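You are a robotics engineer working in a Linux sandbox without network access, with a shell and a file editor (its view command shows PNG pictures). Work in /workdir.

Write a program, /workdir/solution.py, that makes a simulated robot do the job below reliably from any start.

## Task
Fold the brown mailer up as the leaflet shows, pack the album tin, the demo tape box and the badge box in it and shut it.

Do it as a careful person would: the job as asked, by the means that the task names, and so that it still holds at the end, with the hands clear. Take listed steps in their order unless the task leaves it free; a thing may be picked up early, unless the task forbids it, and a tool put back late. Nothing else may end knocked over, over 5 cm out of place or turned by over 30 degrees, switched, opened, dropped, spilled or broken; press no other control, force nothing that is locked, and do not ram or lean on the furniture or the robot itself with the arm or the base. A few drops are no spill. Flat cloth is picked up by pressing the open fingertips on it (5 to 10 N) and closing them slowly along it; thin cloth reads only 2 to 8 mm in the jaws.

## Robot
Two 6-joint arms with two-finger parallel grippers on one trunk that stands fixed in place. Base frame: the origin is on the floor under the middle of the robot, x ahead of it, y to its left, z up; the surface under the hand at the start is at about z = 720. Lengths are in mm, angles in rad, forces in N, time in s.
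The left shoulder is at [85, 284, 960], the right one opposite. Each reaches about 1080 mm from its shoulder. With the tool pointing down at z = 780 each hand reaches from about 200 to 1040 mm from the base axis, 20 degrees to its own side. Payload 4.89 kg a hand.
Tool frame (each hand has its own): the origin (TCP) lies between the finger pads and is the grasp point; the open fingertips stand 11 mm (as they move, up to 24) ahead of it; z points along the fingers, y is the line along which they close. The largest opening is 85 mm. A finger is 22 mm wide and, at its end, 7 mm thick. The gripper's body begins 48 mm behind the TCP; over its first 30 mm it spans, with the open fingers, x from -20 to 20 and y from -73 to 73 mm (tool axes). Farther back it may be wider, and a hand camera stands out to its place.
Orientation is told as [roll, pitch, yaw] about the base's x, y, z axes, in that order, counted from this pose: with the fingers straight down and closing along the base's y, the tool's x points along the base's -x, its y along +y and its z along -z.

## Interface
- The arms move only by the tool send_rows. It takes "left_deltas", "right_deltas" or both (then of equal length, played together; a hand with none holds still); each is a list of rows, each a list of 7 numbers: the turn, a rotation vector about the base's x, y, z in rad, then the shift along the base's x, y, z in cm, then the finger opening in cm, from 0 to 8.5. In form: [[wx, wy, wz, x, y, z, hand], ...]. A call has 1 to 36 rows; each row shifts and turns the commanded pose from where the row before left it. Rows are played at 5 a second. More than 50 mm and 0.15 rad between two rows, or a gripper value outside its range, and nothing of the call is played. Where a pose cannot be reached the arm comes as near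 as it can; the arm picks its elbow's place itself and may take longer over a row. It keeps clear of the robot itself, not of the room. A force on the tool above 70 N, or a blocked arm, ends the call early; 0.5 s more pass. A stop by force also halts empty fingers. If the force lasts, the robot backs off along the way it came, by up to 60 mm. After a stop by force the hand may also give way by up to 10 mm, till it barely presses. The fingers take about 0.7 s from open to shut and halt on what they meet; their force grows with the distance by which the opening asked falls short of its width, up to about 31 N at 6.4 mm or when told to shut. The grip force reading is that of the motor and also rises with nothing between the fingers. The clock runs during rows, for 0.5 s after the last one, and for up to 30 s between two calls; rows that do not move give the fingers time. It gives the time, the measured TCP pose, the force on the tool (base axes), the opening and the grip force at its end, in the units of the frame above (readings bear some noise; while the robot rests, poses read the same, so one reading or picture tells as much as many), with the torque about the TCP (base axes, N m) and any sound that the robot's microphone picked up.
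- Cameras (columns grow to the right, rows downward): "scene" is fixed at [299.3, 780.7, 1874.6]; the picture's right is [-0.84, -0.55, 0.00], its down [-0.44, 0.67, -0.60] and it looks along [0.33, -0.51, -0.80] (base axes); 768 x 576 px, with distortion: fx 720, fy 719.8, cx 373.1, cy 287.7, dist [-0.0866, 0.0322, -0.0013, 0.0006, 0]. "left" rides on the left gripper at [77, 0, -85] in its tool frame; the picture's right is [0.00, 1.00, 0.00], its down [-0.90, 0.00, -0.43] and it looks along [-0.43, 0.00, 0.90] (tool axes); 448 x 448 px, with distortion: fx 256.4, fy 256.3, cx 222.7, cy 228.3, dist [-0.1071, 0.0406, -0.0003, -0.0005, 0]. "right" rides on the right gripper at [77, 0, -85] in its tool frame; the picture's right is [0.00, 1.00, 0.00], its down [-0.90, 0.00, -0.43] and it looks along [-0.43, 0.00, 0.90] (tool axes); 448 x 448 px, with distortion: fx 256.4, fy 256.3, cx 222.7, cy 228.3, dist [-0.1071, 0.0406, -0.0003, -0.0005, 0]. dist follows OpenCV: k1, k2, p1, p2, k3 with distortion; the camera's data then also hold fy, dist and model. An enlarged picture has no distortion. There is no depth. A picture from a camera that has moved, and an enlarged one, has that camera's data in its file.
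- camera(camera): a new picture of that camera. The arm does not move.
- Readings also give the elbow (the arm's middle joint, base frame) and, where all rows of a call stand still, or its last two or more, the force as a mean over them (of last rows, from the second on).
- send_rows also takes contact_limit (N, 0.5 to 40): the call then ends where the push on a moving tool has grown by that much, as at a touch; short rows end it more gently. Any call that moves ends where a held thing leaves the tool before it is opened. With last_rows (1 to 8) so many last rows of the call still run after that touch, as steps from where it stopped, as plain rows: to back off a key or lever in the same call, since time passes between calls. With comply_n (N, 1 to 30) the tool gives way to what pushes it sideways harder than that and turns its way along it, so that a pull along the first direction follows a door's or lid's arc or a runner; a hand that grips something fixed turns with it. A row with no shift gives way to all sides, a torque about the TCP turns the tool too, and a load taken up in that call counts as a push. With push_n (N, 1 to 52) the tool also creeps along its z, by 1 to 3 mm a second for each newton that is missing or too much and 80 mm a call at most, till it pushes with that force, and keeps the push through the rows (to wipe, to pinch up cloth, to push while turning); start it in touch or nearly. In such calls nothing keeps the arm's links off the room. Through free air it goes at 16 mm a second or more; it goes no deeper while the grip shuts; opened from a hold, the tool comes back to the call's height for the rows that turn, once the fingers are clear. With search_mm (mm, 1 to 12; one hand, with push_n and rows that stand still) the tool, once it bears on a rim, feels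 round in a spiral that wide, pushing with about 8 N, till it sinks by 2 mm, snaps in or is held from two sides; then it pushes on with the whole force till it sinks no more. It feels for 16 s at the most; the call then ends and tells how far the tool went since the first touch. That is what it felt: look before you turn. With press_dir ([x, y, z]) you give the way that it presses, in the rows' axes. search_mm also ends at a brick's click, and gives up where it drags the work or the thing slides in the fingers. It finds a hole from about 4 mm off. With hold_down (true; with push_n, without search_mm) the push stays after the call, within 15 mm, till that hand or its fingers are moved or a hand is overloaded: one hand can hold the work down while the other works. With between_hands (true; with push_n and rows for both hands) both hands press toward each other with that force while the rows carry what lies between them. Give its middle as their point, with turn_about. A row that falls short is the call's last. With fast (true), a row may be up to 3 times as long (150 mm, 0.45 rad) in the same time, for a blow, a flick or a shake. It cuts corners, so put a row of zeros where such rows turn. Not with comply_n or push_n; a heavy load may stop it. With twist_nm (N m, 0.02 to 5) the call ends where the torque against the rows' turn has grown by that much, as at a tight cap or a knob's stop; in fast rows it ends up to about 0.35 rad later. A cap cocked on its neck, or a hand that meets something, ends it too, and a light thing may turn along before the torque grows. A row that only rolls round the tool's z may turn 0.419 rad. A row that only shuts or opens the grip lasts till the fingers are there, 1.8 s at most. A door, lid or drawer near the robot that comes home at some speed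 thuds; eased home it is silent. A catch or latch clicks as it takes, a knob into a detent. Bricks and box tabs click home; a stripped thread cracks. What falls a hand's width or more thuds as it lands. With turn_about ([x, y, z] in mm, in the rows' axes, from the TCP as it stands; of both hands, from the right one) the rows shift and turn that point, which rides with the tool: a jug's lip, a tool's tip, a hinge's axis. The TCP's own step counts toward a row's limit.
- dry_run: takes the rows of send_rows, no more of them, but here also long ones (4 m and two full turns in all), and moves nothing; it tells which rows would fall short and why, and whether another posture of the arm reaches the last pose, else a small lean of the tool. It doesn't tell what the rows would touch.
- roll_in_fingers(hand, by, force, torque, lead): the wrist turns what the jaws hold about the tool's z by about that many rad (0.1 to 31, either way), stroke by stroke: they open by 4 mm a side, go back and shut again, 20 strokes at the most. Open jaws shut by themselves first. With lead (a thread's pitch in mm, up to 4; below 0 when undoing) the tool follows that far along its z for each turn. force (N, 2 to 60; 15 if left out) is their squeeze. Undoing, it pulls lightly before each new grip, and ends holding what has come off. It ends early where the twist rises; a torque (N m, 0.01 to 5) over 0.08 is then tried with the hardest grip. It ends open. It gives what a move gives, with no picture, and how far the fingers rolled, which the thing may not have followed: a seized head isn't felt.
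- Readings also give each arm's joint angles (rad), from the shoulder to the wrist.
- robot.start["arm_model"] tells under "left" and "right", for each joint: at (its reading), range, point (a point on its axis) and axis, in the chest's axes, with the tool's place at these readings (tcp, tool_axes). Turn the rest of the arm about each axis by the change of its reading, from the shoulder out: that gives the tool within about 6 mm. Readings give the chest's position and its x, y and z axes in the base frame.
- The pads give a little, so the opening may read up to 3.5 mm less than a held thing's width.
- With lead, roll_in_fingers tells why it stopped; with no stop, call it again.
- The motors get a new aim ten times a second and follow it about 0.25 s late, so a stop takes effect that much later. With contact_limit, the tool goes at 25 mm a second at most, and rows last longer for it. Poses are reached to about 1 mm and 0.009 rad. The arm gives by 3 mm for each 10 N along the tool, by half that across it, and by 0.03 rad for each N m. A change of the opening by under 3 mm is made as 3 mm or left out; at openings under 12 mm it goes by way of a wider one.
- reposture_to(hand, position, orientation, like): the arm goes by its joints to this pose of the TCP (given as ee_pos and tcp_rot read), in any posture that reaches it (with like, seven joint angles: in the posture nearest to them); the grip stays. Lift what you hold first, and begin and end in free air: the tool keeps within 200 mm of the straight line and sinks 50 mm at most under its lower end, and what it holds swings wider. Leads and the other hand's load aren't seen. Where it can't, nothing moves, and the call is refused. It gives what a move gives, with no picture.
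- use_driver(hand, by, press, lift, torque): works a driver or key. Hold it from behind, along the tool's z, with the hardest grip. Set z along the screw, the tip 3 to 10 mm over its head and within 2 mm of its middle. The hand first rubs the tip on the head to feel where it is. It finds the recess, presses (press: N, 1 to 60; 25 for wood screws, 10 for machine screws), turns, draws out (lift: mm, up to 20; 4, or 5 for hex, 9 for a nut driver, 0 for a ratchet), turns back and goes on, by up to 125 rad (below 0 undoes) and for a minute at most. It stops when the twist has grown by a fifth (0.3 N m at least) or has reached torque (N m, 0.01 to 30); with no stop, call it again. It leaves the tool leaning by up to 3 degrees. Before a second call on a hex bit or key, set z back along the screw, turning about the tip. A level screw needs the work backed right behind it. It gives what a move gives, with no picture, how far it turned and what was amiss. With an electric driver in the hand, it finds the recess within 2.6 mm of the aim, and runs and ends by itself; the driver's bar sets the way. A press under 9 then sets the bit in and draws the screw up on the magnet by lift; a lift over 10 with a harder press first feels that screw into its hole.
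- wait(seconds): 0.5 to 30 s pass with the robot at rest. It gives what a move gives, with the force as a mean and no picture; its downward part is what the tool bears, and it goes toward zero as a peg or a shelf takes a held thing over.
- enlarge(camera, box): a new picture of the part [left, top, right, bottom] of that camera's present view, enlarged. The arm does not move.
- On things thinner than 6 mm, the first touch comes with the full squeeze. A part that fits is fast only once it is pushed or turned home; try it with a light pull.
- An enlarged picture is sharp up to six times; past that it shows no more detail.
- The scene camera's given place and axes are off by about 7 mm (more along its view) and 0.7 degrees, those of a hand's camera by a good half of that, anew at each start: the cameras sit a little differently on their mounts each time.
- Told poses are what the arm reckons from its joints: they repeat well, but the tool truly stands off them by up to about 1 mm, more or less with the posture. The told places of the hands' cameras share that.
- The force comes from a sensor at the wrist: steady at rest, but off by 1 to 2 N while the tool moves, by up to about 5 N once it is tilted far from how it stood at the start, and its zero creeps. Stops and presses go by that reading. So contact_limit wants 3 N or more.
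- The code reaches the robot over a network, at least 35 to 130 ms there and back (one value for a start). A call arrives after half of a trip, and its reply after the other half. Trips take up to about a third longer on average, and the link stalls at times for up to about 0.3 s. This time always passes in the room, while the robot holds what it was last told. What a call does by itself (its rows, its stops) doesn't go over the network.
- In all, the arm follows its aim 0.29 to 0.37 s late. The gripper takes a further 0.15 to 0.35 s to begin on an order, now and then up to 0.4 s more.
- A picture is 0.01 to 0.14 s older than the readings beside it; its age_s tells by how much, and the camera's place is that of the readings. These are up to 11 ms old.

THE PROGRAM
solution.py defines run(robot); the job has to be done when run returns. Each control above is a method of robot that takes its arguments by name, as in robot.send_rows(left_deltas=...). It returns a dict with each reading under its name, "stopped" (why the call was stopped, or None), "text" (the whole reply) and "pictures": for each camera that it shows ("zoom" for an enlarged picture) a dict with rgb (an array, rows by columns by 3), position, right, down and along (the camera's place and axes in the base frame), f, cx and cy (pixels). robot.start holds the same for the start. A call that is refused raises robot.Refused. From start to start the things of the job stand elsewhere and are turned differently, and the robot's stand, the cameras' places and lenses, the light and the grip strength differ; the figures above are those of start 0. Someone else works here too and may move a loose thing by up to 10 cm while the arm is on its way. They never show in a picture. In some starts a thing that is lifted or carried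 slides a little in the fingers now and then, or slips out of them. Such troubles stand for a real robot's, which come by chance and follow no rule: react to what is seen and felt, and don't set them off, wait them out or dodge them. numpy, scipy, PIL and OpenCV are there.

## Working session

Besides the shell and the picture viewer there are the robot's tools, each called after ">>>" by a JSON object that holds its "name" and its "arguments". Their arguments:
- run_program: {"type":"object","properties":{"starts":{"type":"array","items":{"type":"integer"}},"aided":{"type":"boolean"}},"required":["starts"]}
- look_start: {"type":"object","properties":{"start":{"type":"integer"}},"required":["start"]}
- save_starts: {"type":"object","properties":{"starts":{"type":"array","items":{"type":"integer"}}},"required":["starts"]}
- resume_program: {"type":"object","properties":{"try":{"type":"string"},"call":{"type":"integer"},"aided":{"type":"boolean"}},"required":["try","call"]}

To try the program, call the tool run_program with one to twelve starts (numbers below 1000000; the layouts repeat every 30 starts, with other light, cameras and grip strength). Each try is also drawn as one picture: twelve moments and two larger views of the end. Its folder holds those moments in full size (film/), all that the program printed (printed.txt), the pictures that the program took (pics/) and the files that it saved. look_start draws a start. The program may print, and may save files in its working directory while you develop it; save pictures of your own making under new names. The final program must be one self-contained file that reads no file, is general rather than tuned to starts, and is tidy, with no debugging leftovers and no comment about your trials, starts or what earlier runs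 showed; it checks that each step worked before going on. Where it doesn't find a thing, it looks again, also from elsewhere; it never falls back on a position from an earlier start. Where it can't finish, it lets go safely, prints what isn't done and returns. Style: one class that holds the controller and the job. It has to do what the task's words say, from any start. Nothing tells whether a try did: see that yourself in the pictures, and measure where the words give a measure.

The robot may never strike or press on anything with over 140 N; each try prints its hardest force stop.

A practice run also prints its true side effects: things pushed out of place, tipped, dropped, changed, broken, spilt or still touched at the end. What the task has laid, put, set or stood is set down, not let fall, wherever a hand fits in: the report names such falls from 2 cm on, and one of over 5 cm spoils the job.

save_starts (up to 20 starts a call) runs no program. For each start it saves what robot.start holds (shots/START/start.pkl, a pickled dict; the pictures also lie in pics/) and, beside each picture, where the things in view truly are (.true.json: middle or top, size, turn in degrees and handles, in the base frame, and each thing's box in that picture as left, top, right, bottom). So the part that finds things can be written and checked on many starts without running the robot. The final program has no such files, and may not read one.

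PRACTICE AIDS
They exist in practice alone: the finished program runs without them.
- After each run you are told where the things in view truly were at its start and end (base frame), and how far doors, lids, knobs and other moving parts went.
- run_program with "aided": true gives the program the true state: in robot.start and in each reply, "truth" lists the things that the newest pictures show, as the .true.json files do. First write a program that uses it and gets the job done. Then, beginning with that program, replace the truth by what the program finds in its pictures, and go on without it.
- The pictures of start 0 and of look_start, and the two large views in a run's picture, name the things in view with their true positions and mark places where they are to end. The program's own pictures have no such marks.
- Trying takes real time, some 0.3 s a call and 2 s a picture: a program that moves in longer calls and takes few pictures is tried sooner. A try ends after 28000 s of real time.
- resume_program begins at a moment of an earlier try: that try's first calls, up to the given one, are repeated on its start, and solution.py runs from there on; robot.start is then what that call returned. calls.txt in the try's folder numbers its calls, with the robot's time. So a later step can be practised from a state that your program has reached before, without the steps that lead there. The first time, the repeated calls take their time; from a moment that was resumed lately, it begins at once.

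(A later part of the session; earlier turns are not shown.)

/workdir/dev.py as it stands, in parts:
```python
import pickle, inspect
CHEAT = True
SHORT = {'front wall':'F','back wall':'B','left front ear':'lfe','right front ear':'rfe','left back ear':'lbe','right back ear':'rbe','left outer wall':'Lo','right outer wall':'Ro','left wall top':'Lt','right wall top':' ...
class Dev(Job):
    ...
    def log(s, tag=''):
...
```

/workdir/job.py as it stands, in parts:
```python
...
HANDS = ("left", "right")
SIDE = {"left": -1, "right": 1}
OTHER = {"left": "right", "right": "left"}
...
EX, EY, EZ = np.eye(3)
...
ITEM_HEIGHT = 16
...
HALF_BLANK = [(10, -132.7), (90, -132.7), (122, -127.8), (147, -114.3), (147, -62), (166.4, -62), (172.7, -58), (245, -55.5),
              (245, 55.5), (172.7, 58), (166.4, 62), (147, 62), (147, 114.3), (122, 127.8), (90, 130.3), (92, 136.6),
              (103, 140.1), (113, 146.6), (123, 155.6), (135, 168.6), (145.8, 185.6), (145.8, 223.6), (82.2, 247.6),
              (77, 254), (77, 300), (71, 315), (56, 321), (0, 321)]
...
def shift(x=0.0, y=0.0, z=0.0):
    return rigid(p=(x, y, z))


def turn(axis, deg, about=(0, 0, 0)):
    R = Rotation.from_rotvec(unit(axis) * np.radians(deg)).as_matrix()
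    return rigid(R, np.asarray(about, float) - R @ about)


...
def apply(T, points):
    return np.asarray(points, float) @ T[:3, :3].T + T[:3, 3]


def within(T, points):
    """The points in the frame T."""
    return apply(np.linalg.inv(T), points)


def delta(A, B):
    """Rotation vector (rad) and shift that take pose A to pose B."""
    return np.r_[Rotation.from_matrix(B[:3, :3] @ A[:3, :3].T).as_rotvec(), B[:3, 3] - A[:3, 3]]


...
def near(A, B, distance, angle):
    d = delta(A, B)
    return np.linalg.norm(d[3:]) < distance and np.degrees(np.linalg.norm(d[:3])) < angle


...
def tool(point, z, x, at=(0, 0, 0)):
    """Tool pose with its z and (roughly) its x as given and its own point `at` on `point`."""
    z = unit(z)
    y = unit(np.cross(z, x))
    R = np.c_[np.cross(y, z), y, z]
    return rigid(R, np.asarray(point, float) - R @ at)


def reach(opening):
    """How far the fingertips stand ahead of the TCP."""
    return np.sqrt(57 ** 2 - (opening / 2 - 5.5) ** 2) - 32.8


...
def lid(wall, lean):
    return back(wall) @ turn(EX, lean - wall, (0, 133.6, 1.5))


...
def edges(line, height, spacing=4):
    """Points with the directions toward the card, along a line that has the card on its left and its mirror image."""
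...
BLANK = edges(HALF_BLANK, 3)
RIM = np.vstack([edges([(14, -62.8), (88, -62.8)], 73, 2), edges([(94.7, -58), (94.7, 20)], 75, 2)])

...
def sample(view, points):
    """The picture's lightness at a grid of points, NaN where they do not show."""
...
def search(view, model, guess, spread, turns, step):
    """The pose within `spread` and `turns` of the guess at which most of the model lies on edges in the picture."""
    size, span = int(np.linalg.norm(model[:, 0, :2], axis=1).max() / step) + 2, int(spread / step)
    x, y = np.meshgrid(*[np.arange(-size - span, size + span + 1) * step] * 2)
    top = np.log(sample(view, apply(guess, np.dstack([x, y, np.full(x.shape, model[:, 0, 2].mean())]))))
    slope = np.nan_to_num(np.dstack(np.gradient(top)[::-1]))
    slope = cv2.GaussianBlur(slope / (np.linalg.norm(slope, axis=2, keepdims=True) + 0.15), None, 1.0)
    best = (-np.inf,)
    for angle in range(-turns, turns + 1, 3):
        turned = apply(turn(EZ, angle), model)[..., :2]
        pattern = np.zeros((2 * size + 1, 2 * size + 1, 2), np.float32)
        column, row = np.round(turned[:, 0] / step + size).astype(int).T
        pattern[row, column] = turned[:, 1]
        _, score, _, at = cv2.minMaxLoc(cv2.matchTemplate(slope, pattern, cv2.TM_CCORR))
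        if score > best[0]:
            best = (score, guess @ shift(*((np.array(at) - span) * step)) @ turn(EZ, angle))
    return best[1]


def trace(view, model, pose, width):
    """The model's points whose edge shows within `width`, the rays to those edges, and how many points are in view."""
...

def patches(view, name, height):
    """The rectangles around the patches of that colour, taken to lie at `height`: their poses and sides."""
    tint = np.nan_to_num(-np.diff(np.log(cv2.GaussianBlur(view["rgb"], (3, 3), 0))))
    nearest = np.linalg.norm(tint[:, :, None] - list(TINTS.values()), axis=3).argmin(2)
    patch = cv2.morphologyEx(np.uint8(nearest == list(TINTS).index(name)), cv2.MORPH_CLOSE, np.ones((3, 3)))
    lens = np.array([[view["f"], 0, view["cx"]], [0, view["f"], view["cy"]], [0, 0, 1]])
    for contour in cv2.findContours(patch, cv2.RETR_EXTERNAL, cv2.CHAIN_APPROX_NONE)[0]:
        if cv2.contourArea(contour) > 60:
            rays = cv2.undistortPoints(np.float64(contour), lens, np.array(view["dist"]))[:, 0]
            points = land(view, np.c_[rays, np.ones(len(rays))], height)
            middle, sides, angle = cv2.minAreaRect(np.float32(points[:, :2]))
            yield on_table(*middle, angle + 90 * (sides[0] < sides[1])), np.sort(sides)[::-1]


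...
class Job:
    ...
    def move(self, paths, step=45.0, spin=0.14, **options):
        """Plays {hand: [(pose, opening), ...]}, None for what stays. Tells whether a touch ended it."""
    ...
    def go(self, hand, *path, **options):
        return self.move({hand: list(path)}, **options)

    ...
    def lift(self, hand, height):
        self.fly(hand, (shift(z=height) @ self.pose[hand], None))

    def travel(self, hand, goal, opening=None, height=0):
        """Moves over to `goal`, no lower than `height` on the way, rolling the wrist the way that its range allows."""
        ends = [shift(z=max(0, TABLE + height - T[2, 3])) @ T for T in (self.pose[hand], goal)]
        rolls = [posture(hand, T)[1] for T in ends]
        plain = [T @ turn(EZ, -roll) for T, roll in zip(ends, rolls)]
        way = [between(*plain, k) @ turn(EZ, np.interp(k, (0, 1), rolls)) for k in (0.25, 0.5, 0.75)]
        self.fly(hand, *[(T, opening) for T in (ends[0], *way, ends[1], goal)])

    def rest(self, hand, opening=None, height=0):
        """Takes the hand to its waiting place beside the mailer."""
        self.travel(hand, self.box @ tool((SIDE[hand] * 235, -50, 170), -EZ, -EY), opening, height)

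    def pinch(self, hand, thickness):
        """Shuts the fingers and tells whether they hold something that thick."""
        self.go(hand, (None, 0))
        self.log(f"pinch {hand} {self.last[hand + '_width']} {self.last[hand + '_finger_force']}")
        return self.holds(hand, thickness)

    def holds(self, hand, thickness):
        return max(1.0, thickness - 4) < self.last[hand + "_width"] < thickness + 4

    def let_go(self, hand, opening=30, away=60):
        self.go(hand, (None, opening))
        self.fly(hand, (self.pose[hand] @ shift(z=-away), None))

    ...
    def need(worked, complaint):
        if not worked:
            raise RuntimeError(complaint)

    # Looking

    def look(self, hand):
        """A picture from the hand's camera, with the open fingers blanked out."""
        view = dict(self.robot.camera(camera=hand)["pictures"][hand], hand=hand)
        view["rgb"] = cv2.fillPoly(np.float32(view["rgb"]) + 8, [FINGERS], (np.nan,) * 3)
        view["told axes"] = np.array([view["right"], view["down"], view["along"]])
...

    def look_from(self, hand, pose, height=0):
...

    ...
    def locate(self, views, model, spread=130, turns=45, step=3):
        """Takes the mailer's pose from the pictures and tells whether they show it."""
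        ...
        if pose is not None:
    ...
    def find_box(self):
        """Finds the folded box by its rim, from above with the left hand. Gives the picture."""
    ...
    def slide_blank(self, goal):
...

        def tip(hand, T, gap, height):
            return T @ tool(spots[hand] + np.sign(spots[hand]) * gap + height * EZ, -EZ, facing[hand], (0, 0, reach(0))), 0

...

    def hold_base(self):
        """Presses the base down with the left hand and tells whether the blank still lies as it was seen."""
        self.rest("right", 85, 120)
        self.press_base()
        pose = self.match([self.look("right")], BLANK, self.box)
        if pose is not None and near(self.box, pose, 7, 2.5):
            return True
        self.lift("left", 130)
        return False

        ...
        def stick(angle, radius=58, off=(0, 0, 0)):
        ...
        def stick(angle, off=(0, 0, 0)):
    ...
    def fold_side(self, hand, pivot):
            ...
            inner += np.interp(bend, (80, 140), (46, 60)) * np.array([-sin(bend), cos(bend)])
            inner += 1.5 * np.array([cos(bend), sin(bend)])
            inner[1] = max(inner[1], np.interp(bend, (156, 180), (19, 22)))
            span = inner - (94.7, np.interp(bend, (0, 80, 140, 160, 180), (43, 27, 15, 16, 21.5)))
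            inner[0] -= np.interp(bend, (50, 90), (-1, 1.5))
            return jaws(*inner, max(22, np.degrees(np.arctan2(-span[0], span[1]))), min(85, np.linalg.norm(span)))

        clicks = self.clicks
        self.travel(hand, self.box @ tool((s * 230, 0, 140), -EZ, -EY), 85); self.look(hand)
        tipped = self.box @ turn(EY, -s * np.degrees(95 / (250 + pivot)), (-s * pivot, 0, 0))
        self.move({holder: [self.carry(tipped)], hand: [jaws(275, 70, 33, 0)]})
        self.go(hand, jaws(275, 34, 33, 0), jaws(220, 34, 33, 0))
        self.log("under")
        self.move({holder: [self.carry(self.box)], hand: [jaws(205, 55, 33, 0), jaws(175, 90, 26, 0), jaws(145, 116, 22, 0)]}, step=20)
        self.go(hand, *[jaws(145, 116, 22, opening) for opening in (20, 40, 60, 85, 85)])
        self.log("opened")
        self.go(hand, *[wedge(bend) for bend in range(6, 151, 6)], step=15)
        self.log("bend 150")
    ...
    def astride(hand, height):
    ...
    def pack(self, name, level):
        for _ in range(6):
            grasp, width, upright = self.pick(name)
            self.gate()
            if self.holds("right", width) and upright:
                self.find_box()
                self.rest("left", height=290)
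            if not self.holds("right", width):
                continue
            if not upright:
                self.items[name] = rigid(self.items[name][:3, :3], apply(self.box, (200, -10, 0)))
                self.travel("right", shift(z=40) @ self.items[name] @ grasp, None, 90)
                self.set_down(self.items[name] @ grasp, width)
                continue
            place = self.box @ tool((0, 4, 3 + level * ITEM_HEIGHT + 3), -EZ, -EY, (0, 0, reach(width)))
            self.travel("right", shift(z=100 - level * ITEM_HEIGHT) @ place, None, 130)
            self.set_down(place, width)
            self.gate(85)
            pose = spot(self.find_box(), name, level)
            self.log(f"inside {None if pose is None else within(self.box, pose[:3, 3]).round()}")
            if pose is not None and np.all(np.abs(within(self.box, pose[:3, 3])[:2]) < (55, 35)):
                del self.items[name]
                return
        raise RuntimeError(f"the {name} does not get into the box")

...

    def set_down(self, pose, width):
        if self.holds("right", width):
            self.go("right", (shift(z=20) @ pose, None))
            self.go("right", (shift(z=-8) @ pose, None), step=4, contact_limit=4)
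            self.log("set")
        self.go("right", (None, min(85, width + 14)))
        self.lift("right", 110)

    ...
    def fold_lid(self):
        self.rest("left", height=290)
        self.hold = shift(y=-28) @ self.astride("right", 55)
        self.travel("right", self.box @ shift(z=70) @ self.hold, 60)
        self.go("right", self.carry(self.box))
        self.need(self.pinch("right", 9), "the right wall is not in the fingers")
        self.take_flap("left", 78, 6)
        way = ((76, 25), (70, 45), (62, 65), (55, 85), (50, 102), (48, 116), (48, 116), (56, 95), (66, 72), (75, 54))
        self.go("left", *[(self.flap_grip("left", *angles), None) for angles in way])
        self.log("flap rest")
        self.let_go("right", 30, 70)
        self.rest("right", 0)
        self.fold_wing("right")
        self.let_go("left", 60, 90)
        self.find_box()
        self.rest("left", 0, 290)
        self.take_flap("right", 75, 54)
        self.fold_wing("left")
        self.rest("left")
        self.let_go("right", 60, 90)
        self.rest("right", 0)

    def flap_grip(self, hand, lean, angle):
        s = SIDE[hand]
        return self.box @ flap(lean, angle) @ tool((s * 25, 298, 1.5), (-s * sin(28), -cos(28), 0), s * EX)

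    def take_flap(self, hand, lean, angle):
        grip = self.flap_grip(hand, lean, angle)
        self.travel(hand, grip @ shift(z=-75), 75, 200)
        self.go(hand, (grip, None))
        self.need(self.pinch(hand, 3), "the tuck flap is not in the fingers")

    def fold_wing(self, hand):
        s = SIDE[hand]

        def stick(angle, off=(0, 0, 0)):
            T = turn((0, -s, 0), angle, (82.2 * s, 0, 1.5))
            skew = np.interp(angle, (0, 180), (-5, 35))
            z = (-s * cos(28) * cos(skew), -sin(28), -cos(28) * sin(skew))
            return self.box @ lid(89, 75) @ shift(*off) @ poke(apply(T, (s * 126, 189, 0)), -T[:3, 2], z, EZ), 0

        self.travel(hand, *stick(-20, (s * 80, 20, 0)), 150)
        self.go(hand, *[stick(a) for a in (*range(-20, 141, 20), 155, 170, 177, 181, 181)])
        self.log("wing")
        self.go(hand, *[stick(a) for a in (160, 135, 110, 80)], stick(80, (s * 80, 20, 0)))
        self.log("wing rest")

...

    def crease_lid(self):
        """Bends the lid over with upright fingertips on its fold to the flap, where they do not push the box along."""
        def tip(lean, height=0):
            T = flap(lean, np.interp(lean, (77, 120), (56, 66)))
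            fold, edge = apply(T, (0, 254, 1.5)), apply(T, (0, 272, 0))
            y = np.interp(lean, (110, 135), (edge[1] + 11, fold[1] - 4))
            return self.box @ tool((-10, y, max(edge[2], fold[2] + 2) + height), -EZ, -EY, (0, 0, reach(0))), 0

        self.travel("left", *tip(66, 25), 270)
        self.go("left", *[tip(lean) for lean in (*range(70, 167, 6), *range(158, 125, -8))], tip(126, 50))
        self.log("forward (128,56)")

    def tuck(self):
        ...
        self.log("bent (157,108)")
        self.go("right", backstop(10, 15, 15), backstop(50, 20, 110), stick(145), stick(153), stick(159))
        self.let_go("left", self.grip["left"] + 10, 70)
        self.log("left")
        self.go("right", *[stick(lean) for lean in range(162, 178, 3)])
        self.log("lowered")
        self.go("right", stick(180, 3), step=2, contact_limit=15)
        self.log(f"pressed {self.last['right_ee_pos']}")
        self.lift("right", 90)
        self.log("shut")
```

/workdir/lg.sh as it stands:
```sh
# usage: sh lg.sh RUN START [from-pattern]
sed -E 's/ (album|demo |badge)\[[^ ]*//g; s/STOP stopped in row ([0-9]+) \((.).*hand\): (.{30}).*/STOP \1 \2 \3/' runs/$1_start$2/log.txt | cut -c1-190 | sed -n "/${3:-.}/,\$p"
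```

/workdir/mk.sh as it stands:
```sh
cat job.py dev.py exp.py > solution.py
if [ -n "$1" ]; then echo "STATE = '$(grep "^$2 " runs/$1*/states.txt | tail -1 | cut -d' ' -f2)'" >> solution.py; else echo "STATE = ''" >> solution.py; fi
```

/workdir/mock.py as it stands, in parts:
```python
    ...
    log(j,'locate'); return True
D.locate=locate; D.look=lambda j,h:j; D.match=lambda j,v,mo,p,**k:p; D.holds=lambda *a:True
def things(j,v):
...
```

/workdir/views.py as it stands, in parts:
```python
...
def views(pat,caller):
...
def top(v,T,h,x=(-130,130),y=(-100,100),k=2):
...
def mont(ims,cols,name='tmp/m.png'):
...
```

View /workdir/tmp/m.png

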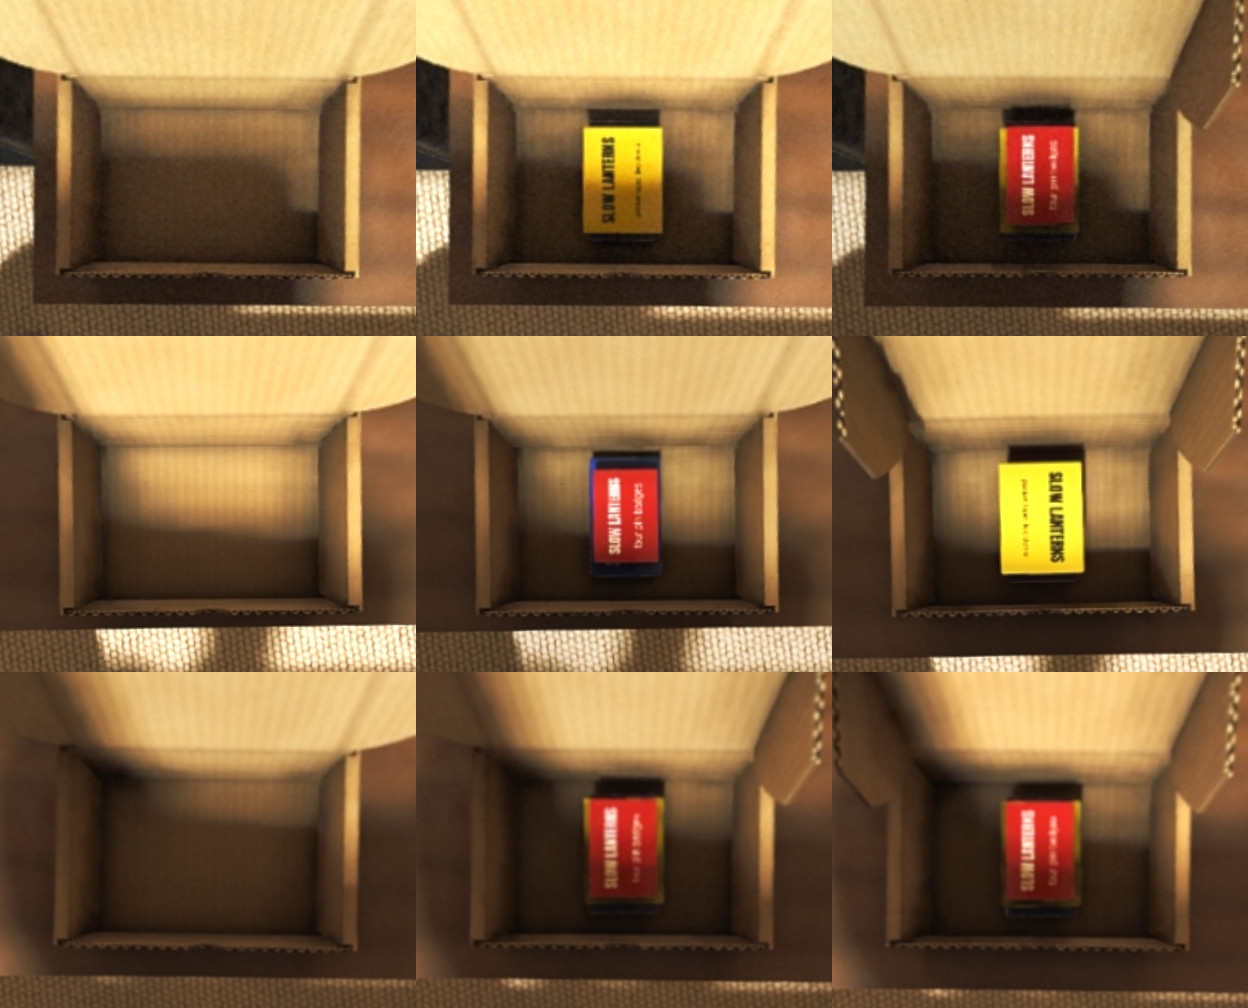

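```bash
cd /workdir; python3 - <<'E'
from views import *
V=views('042_start[125]','find_box')
def prof(v,xs,ys,h,axis):
    X,Y=np.meshgrid(xs,ys); I=np.log(m.sample(v,m.apply(v['true'],np.dstack([X,Y,np.full(X.shape,h)]))))
    return np.nanmean(I,axis)
def show(name,coord,P):
    print(name); print('   ',' '.join(f'{c:4.0f}' for c in coord[1:-1]))
    for k,idx in (('s1',range(0,8)),('s2',range(8,16)),('s5',range(16,24))):
        p=np.mean([P[i] for i in idx],0); print(k,' '.join(f'{100*g:4.0f}' for g in p[2:]-p[:-2]))
ys=np.arange(-70,-43.,1)
show('front',ys,[prof(v,np.r_[-80:-35,35:80.],ys,73,1) for v in V])
for s in (-1,1): show(f'end{s}',ys,[prof(v,s*np.arange(88,93.),ys,76,1) for v in V])
xs=np.arange(76,103.)
for s in (-1,1): show(f'side{s}',xs,[prof(v,s*xs,np.arange(-50,10.),76,0) for v in V])
ys=np.arange(48,75.,1)
show('back',ys,[prof(v,np.arange(-60,60.),ys,74,1) for v in V])
E
```

```text
front
     -69  -68  -67  -66  -65  -64  -63  -62  -61  -60  -59  -58  -57  -56  -55  -54  -53  -52  -51  -50  -49  -48  -47  -46  -45
s1   -2   -2   -3   -4   -2    7   22   37   30    0  -16  -13  -15  -42  -78  -57   -1   18   14   11    8    6    4    2    3
s2    0   -3   -3    4   14   24   39   40   14  -10  -19  -21  -24  -47  -62  -33    6   18   13   10    7    4    3    3    4
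s5   -4   -4   -4    1    9   18   27   28   22    8  -10  -15  -15  -27  -44  -44  -32  -14    7   14   10    7    5    4    4
end-1
     -69  -68  -67  -66  -65  -64  -63  -62  -61  -60  -59  -58  -57  -56  -55  -54  -53  -52  -51  -50  -49  -48  -47  -46  -45
s1    2   -2   -2    1   -2    1    4  -16  -32  -54  -13   92   89   26    3    1    1    1    0   -1    1    2    2    1   -0
s2   -0   -1   -1    3    4   -7  -13   -2   28   51   33    8    2    1    1    0    0    1    2    1    1    0    1    2    2
s5    1    1   -0   -2   -2   -3    3    6  -13  -31  -37   12   79   63   17    1    1    2    1   -0   -0    1    0   -0    0
end1
     -69  -68  -67  -66  -65  -64  -63  -62  -61  -60  -59  -58  -57  -56  -55  -54  -53  -52  -51  -50  -49  -48  -47  -46  -45
s1   -0   -1   -2   -2   -3  -11  -13  -16  -14   34   68   41    9    0   -0   -1   -1   -0    1    1    1    2    0   -0   -0
s2   -7    1   -2   -2   -2   -9  -25    4   -0  -43   62  135   60    9    2    4    4    3    4    5    5    5    5    4    3
s5   -3   -3   -3   -1   14   22    7   -6   10   30   23    7   -0   -2   -2   -2   -1   -0   -0   -0    0   -0    0    0   -1
side-1
      77   78   79   80   81   82   83   84   85   86   87   88   89   90   91   92   93   94   95   96   97   98   99  100  101
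s1   11   10    8    7    5    2   -0   11   35   36   14    4    5    4   -1   -7  -28  -64  -64  -21    3    3    2    2    2
s2    8    7    5    3   -2    2   27   39   20    5    4    4    0   -4  -18  -55  -66  -26    2    3    2    2    2    2    2
s5   13   12   11    9    8    6    3   -1    3   14   16    9    5    4    3   -0   -6  -19  -34  -32  -14   -0    2    2    3
side1
      77   78   79   80   81   82   83   84   85   86   87   88   89   90   91   92   93   94   95   96   97   98   99  100  101
s1    6    6    6    6    5    3   21   66   77   38    9    3    2    1   -3  -17  -43  -48  -21   -1    2    2    2    2    2
s2    8    7    6    6    7    6    5    1   19   57   54   18    3    3    2   -1   -7  -40  -92  -83  -20    6    3    3    3
s5    7    6    5    4    2    7   26   36   23    8    3    3    1   -5  -20  -46  -61  -43  -11    2    3    2    2    2    2
back
      49   50   51   52   53   54   55   56   57   58   59   60   61   62   63   64   65   66   67   68   69   70   71   72   73
s1   12   11    9    8    7    6    6    5    4    3   -1   -2    5   11   10    6    3    1    0    0   -0   -0   -0    0    0
s2   10    8    8    8    7    6    5    3    1   -1    2    8   11    8    4    1    0    0   -0   -0   -0    0    0   -0   -0
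s5   15   14   13   12   11   10    9    8    6    4    2    3    8   11   10    7    3    1    1    1    0    0    0    0    0
```

```bash
cd /workdir; python3 - <<'E'
s=open('job.py').read()
def rep(a,b):
    global s
    assert s.count(a)==1,(s.count(a),a)
    s=s.replace(a,b)
rep('''RIM = np.vstack([edges([(14, -62.8), (88, -62.8)], 73, 2), edges([(94.7, -58), (94.7, 20)], 75, 2)])''',
'''RIM = np.vstack([edges([(14, -62.3), (84, -62.3)], 73, 2), edges([(87, -58.3), (93, -58.3)], 76, 0.4),
                 edges([(94.3, -56), (94.3, 56)], 76, 2), edges([(85.2, 56), (85.2, -56)], 76, 2)])''')
rep("        pattern[row, column] = turned[:, 1]\n","        np.add.at(pattern, (row, column), turned[:, 1])\n")
open('job.py','w').write(s)
E
cat > t7.py <<'E'
import sys
from views import *
rng=np.random.default_rng(0)
V=views(sys.argv[1],'find_box'); bad=0
for v in V:
    if v['true'] is None: continue
    o=[]
    for k in range(3):
        j=m.Job.__new__(m.Job); j.mount={h:np.full(6,1e-9) for h in m.HANDS}
        # keep the view's own corrected mount
        v2=dict(v,position=v['place']); v2['told axes']=v['axes']
        j.box=v['true']@m.shift(*rng.uniform(-1,1,2)*(3,15,80)[k])@m.turn(m.EZ,rng.uniform(-1,1)*(1,3,25)[k]); txt=[]
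        j.seen_pose=lambda p,t:txt.append(t)
        ok=j.locate([v2],m.RIM,step=2); d=m.within(v['true'],j.box[:3,3]); a=np.degrees(m.delta(v['true'],j.box)[2])
        o.append(f"{'' if ok else 'REJ'}{d[0]:5.1f},{d[1]:5.1f},{a:4.1f} {txt[0]}"); b=(not ok) or np.abs(d).max()>2.5; bad+=b
    if len(sys.argv)>2 or any('REJ' in x for x in o) or b: print(v['file'][5:-4],' | '.join(o))
print(len(V),'bad',bad)
E
time python3 t7.py '042_start[125]' v
```

```text
042_start1/view_126  -0.0,  0.3,-0.5 [301]/[324] |  -0.0,  0.4,-0.5 [301]/[324] |  -0.0,  0.3,-0.5 [301]/[324]
042_start1/view_135  -0.3,  0.2,-0.5 [304]/[324] |  -0.3,  0.2,-0.5 [305]/[324] |  -0.3,  0.2,-0.5 [303]/[324]
042_start1/view_145   0.0,  0.1,-0.5 [302]/[324] |   0.0,  0.1,-0.5 [300]/[324] |   0.0,  0.1,-0.5 [301]/[324]
042_start1/view_154  -0.1,  0.3,-0.5 [298]/[324] |  -0.1,  0.3,-0.5 [298]/[324] |  -0.1,  0.3,-0.5 [298]/[324]
042_start1/view_164  -0.1,  0.3,-0.5 [303]/[324] |  -0.1,  0.3,-0.5 [302]/[324] |  -0.1,  0.3,-0.5 [304]/[324]
042_start1/view_173  -0.3,  0.4,-0.5 [308]/[324] |  -0.3,  0.4,-0.5 [309]/[324] |  -0.3,  0.4,-0.5 [309]/[324]
042_start1/view_191  -0.2,  0.7,-0.1 [282]/[324] |  -0.2,  0.7,-0.1 [280]/[324] |  -0.2,  0.7,-0.1 [282]/[324]
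042_start1/view_204  -0.4,  1.0,-0.5 [266]/[324] |  -0.5,  1.0,-0.5 [264]/[324] |  -0.4,  1.0,-0.5 [267]/[324]
042_start2/view_127   1.1, -0.1, 0.5 [303]/[324] |   1.1, -0.1, 0.5 [303]/[324] |   1.1, -0.1, 0.5 [303]/[324]
042_start2/view_136   1.1, -0.2, 0.6 [302]/[324] |   1.1, -0.2, 0.6 [302]/[324] |   1.1, -0.2, 0.6 [302]/[324]
042_start2/view_146   1.2, -0.4, 0.6 [306]/[324] |   1.1, -0.4, 0.6 [306]/[324] |   1.2, -0.4, 0.6 [307]/[324]
042_start2/view_155   1.3, -0.4, 0.5 [301]/[324] |   1.3, -0.4, 0.5 [301]/[324] |   1.3, -0.4, 0.5 [302]/[324]
042_start2/view_178   1.3, -0.3, 0.5 [305]/[324] |   1.3, -0.3, 0.5 [305]/[324] |   1.3, -0.3, 0.5 [305]/[324]
042_start2/view_187   1.2, -0.4, 0.6 [301]/[324] |   1.2, -0.4, 0.6 [301]/[324] |   1.2, -0.4, 0.6 [301]/[324]
042_start2/view_205   0.9, -0.9, 1.0 [283]/[324] |   0.9, -0.9, 1.0 [283]/[324] |   0.9, -0.8, 0.9 [281]/[324]
042_start2/view_218   0.6, -0.6, 1.2 [274]/[324] |   0.6, -0.6, 1.2 [275]/[324] |   0.6, -0.6, 1.2 [274]/[324]
042_start5/view_127  -0.9,  0.1,-1.0 [263]/[324] |  -0.9,  0.1,-1.0 [263]/[324] |  -0.9,  0.1,-1.0 [262]/[324]
042_start5/view_136  -0.9,  0.3,-1.0 [269]/[324] |  -0.9,  0.3,-1.0 [269]/[324] |  -0.9,  0.3,-1.0 [269]/[324]
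042_start5/view_159  -0.9,  0.2,-1.0 [283]/[324] |  -0.9,  0.2,-1.0 [282]/[324] |  -0.9,  0.2,-1.0 [282]/[324]
042_start5/view_168  -0.9,  0.3,-1.0 [262]/[324] |  -0.9,  0.3,-1.0 [262]/[324] |  -0.9,  0.3,-1.0 [263]/[324]
042_start5/view_191  -1.1,  0.2,-1.0 [270]/[324] |  -1.1,  0.2,-1.0 [270]/[324] |  -1.1,  0.2,-1.0 [270]/[324]
042_start5/view_200  -1.0,  0.3,-1.0 [269]/[324] |  -1.0,  0.3,-1.0 [268]/[324] |  -1.0,  0.3,-1.0 [269]/[324]
042_start5/view_218  -1.4,  0.7,-0.4 [272]/[324] |  -1.4,  0.7,-0.4 [271]/[324] |  -1.4,  0.7,-0.4 [271]/[324]
042_start5/view_231  -1.1,  0.0,-0.7 [268]/[324] |  -1.1,  0.0,-0.7 [267]/[324] |  -1.1,  0.0,-0.7 [267]/[324]
24 bad 0
real	0m55.372s
user	0m55.330s
sys	0m0.204s
```

```bash
cd /workdir; python3 - <<'E'
from views import *
V=[v for v in views('042_start[125]','shut') if v['caller'][0]=='look_from']; S=views('042_start[12]','fold_side')
mont([top(v,v['true'],76,y=(-100,110),k=1.3) for v in V]+[top(v,v['true'],3,x=(0,260) if v['hand']=='right' else (-260,0),y=(-100,110),k=1.3) for v in S[:3]],3)
E
```

```text
(no output)
```

View /workdir/tmp/m.png

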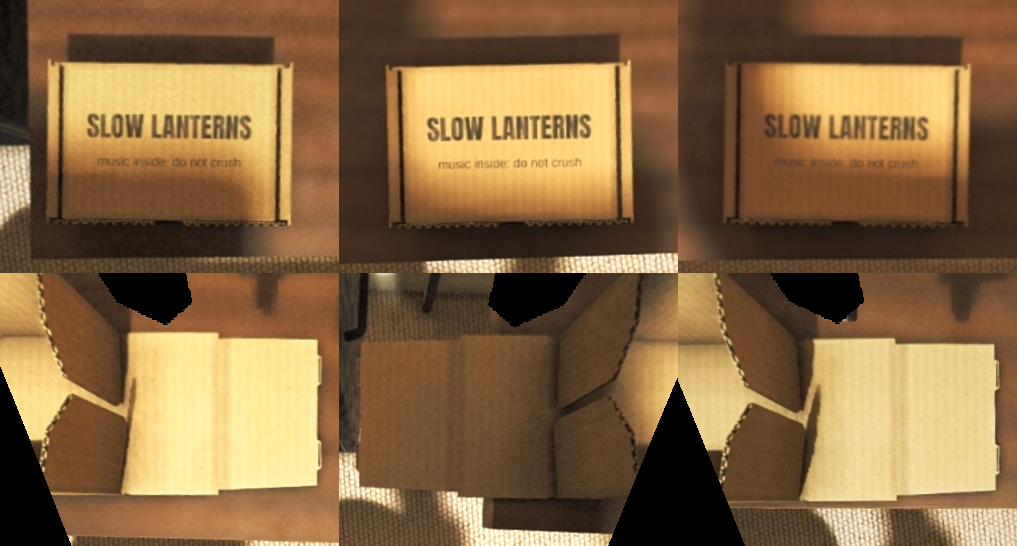

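```bash
cd /workdir; python3 - <<'E'
from views import *
from job import *
WING=edges(HALF_BLANK[15:20],3,2)
LID=np.vstack([edges([(82.3,-55),(82.3,20)],76,2),edges([(85.2,20),(85.2,-55)],76,2)])
V=[v for v in map(load,sorted(glob.glob('runs/042_start[125]/view_*.pkl'))) if 'find_box' in v['caller'][:2] or v['caller'][:2]==['look_from','shut']]
for v in V:
    j=Job.__new__(Job); j.mount={h:np.full(6,1e-9) for h in HANDS}; v=dict(v,position=v['place']); v['told axes']=v['axes']; j.box=v['true']; t=[]; j.seen_pose=lambda p,x:t.append(x)
    j.locate([v],RIM,step=2)
    o=[]
    for w in (3,5):
      for s in (-1,1):
        f,_,n=trace(v,WING[WING[:,0,0]*s>0],j.box@lid(89,77),w); o.append(f'{len(f)}/{n}')
    f,_,n=trace(v,LID[:74],j.box,2); f2,_,n2=trace(v,LID[74:],j.box,2)
    print(v['file'][9:-4],v['caller'][2],*o,'lid',len(f),n,len(f2),n2,t)
E
```

```text
start1/view_126 pack 24/24 24/24 24/24 24/24 lid 4 74 74 74 ['[301]/[324]']
start1/view_135 pack 24/24 24/24 24/24 24/24 lid 1 74 73 74 ['[303]/[324]']
start1/view_145 pack 24/24 24/24 24/24 24/24 lid 1 74 74 74 ['[302]/[324]']
start1/view_154 pack 24/24 24/24 24/24 24/24 lid 0 74 74 74 ['[299]/[324]']
start1/view_164 pack 24/24 24/24 24/24 24/24 lid 0 74 74 74 ['[303]/[324]']
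start1/view_173 pack 24/24 23/24 24/24 23/24 lid 1 74 74 74 ['[309]/[324]']
start1/view_191 fold_lid 24/24 1/24 24/24 2/24 lid 7 74 74 74 ['[282]/[324]']
start1/view_204 shut 8/24 2/24 10/24 4/24 lid 0 74 74 74 ['[263]/[324]']
start1/view_220 run 9/24 0/24 13/24 0/24 lid 74 74 74 74 ['[287]/[324]']
start2/view_127 pack 19/24 24/24 19/24 24/24 lid 0 74 74 74 ['[303]/[324]']
start2/view_136 pack 20/24 23/24 20/24 24/24 lid 0 74 74 74 ['[302]/[324]']
start2/view_146 pack 19/24 23/24 19/24 24/24 lid 0 74 74 74 ['[306]/[324]']
start2/view_155 pack 20/24 24/24 20/24 24/24 lid 0 74 74 74 ['[301]/[324]']
start2/view_178 pack 19/24 24/24 19/24 24/24 lid 0 74 74 74 ['[305]/[324]']
start2/view_187 pack 20/24 24/24 20/24 24/24 lid 0 74 74 74 ['[301]/[324]']
start2/view_205 fold_lid 20/24 1/24 20/24 3/24 lid 0 74 74 74 ['[281]/[324]']
start2/view_218 shut 3/24 1/24 3/24 2/24 lid 0 74 74 74 ['[271]/[324]']
start2/view_234 run 0/24 0/24 0/24 0/24 lid 74 74 74 74 ['[287]/[324]']
start5/view_127 pack 5/24 24/24 5/24 24/24 lid 0 74 63 74 ['[263]/[324]']
start5/view_136 pack 5/24 24/24 5/24 24/24 lid 0 74 66 74 ['[269]/[324]']
start5/view_159 pack 3/24 24/24 3/24 24/24 lid 0 74 72 74 ['[281]/[324]']
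start5/view_168 pack 3/24 24/24 3/24 24/24 lid 0 74 67 74 ['[262]/[324]']
start5/view_191 pack 3/24 24/24 3/24 24/24 lid 0 74 71 74 ['[270]/[324]']
start5/view_200 pack 5/24 24/24 5/24 24/24 lid 0 74 69 74 ['[268]/[324]']
start5/view_218 fold_lid 4/24 2/24 4/24 3/24 lid 0 74 74 74 ['[270]/[324]']
start5/view_231 shut 2/24 1/24 2/24 3/24 lid 0 74 74 74 ['[267]/[324]']
start5/view_248 run 0/24 0/24 0/24 0/24 lid 74 74 74 74 ['[291]/[324]']
```

```bash
cd /workdir; python3 - <<'E'
s=open('job.py').read()
def rep(a,b):
    global s
    assert s.count(a)==1,(s.count(a),a)
    s=s.replace(a,b)
def cut(a,b,new):
    global s
    i=s.index(a); j=s.index(b,i) if b else len(s)
    s=s[:i]+new+s[j:]
rep('''edges([(85.2, 56), (85.2, -56)], 76, 2)])
''','''edges([(85.2, 56), (85.2, -56)], 76, 2)])
FLAT_WINGS = edges(HALF_BLANK[15:20], 3, 2)
SHUT_LID = edges([(82.3, -55), (82.3, 20)], 76, 2)
''')
rep('''def patches(view''','''def shows(view, model, pose):
    """Whether most of the model's edges show at that pose."""
    return len(trace(view, model, pose, 2.5)[0]) > 0.65 * len(model)


def patches(view''')
rep('''            raise RuntimeError(complaint)
''','''            raise RuntimeError(complaint)

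    def insist(self, complaint, step, *arguments):
        """Repeats a step till it tells that it has worked."""
        self.need(any(step(*arguments) for _ in range(3)), complaint)
''')
cut('''        def tip(hand, T, gap, height):''','''    def hold_base(self):''','''        def floor(hand):
            """The fingertips graze the table, unless they have to come back on to it over its edge."""
            x = np.array([apply(T, spots[hand])[0] for T in way]) - self.edge
            return 1.5 if np.any((x[:-1] < -4) & (x[1:] > np.maximum(x[:-1], -20))) else -1.2

        def tip(hand, T, gap, height=0):
            point = spots[hand] + np.sign(spots[hand]) * gap + (floor(hand) + height) * EZ
            return T @ tool(point, -EZ, facing[hand], (0, 0, reach(0))), 0

        views = [self.look_from(h, tip(h, way[0], 9, 90)[0], 120) for h in HANDS]
        if not self.locate(views, BLANK) or not near(self.box, way[0], 5, 1.5):
            return
        self.move({h: [tip(h, way[0], 9, 90)] * 3 + [tip(h, way[0], 9, 9)] for h in HANDS})
        self.move({h: [tip(h, way[0], 9)] * 2 for h in HANDS}, step=5)
        self.log("caged")
        if not self.move({h: [*[tip(h, T, 3) for T in way], tip(h, way[-1], 7)] for h in HANDS}, step=8, spin=0.05, contact_limit=15):
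            self.box = way[-1]
        self.log("slid")
        self.move({h: [(shift(z=90) @ self.pose[h], 0)] for h in HANDS})

''')
rep('''        self.travel(hand, self.box @ tool((s * 230, 0, 140), -EZ, -EY), 85); self.look(hand)
''','''        self.travel(hand, self.box @ tool((s * 230, 0, 140), -EZ, -EY))
''')
rep('''            place = self.box @ tool((0, 4, 3 + level * ITEM_HEIGHT + 3), -EZ, -EY, (0, 0, reach(width)))
            self.travel("right", shift(z=100 - level * ITEM_HEIGHT) @ place, None, 130)
            self.set_down(place, width)
''','''            place = self.box @ tool((0, 4, 6), -EZ, -EY, (0, 0, reach(width)))
            self.travel("right", shift(z=100) @ place, None, 130)
            self.set_down(place, width, 25 + 22 * level)
''')
rep("self.set_down(self.items[name] @ grasp, width)","self.set_down(self.items[name] @ grasp, width, 20)")
cut('''    def set_down(self''','''    def flap_grip(''','''    def set_down(self, pose, width, above):
        """Lowers the item toward `pose`, slowly from `above` it on, and lets it go where it touches."""
        if self.holds("right", width):
            self.go("right", (shift(z=above) @ pose, None))
            self.go("right", (shift(z=-8) @ pose, None), step=4, contact_limit=4)
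            self.log("set")
        self.go("right", (None, min(85, width + 14)))
        self.lift("right", 110)

    # The lid

    def fold_lid(self):
        self.insist("the tuck flap cannot be bent", self.bend_flap)
        for hand in ("right", "left"):
            self.insist(f"the {hand} wing does not fold", self.fold_wing, hand)

    def bend_flap(self):
        """The right hand holds the box by its wall while the left one bends the tuck flap over."""
        self.rest("left", height=290)
        hold = self.box @ shift(y=-28) @ self.astride("right", 55)
        self.travel("right", shift(z=60) @ hold, 60)
        bent = not self.go("right", (hold, None), contact_limit=6) and self.pinch("right", 9)
        if bent:
            if self.take_flap("left", 78, 6):
                way = ((76, 25), (70, 45), (62, 65), (55, 85), (50, 102), (48, 116), (48, 116), (56, 95), (66, 72), (75, 54))
                self.go("left", *[(self.flap_grip("left", *angles), None) for angles in way])
                self.log("flap rest")
            bent = self.holds("left", 3)
            self.let_go("left", 60, 90)
        self.let_go("right", 40, 70)
        self.rest("right", 0)
        self.find_box()
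        return bent

''')
rep('''        self.need(self.pinch(hand, 3), "the tuck flap is not in the fingers")
''','''        return self.pinch(hand, 3)
''')
rep('''    def fold_wing(self, hand):
        s = SIDE[hand]
''','''    def fold_wing(self, hand):
        """The other hand holds the lid by its flap while this one bends the wing over."""
        s, holder = SIDE[hand], OTHER[hand]
''')
cut('''        self.travel(hand, *stick(-20, (s * 80''','''    def crease_lid(''','''        self.rest("left", 0, 290)
        held = self.take_flap(holder, 75, 54)
        if held:
            self.travel(hand, *stick(-20, (s * 80, 20, 0)), 150)
            self.go(hand, *[stick(a) for a in (*range(-20, 141, 20), 155, 170, 177, 181, 181)])
            self.log("wing")
            self.go(hand, *[stick(a) for a in (160, 135, 110, 80)], stick(80, (s * 80, 20, 0)))
            self.log("wing rest")
            self.rest(hand)
        self.let_go(holder, 60, 90)
        self.rest("right", 0)
        view = self.find_box()
        return held and not shows(view, FLAT_WINGS[s * FLAT_WINGS[:, 0, 0] > 0], self.box @ lid(89, 77))

    def shut(self):
        self.crease_lid()
        self.insist("the lid does not stay shut", self.tuck)

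''')
rep('''        self.lift("right", 90)
        self.log("shut")
''','''        self.lift("right", 90)
        self.rest("right")
        view = self.look_from("left", self.box @ tool((0, 45, 290), -EZ, -EY), 250)
        self.log("shut")
        return self.locate([view], RIM, step=2) and shows(view, SHUT_LID, self.box)
''')
open('job.py','w').write(s)
s=open('dev.py').read()
rep("CHEAT = True","CHEAT = False")
open('dev.py','w').write(s)
s=open('mock.py').read()
rep("D.locate=locate;","m.shows=lambda v,mo,p:mo is m.SHUT_LID\nD.locate=locate;")
open('mock.py','w').write(s)
E
sh mk.sh; python3 mock.py 4 x;  python3 mock.py 2 c
```

```text
front        t118 grip=15 
The mailer is folded, packed and shut.
box [630. 255.] t 491
front        t92 Rz=-16 grip=15 
set          t255  R:base(pad-5)
locate       t263  R:base(pad-2)
set          t289  R:base(pad-5)
locate       t297  R:base(pad-2)
set          t342  R:base(pad-5)
locate       t350  R:base(pad-1)
pinch right  t358  R:rfe(pad-2) R:Ro(pad-4) R:Rt(knu-3) R:Ri(pad-5)
pinch left 3 t363  L:tk(knu-7)
flap rest    t368  L:tk(knu-8,cpl-8,pad-5) L:lid(back-2,inn-6,knu-8,pad-5)
pinch left 3 t389  L:tk(pad-4)
wing         t396  R:rw(pad-5) R:lid(pad2) R:tk(cpl0)
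wing rest    t398  R:rw(inn-8,knu-8,pad-4)
pinch right  t420  R:tk(pad-4)
wing         t427  L:lw(pad-5) L:lid(pad2) L:tk(cpl1)
wing rest    t429  L:lw(inn-8,knu-8,pad-4)
forward (128 t450  L:tk(pad-4,inn-2)
bent (141,11 t460  R:B(pad0) R:lid(inn2) L:lid(pad-5,knu-4) L:tk(pad-5,knu-5,inn-7)
bent (157,10 t462  L:lid(pad-5,inn-7) L:tk(pad2,inn-7)
left         t467  R:lid(pad-4) L:F(pad4) L:lid(pad4)
lowered      t469  R:lid(pad-5,inn-7,knu-7) R:tk(pad4,knu0,inn-4) R:rw(back3,knu-7)
pressed [np. t470  R:lid(pad-4)
The mailer is folded, packed and shut.
box [677. 221.] t 479
```

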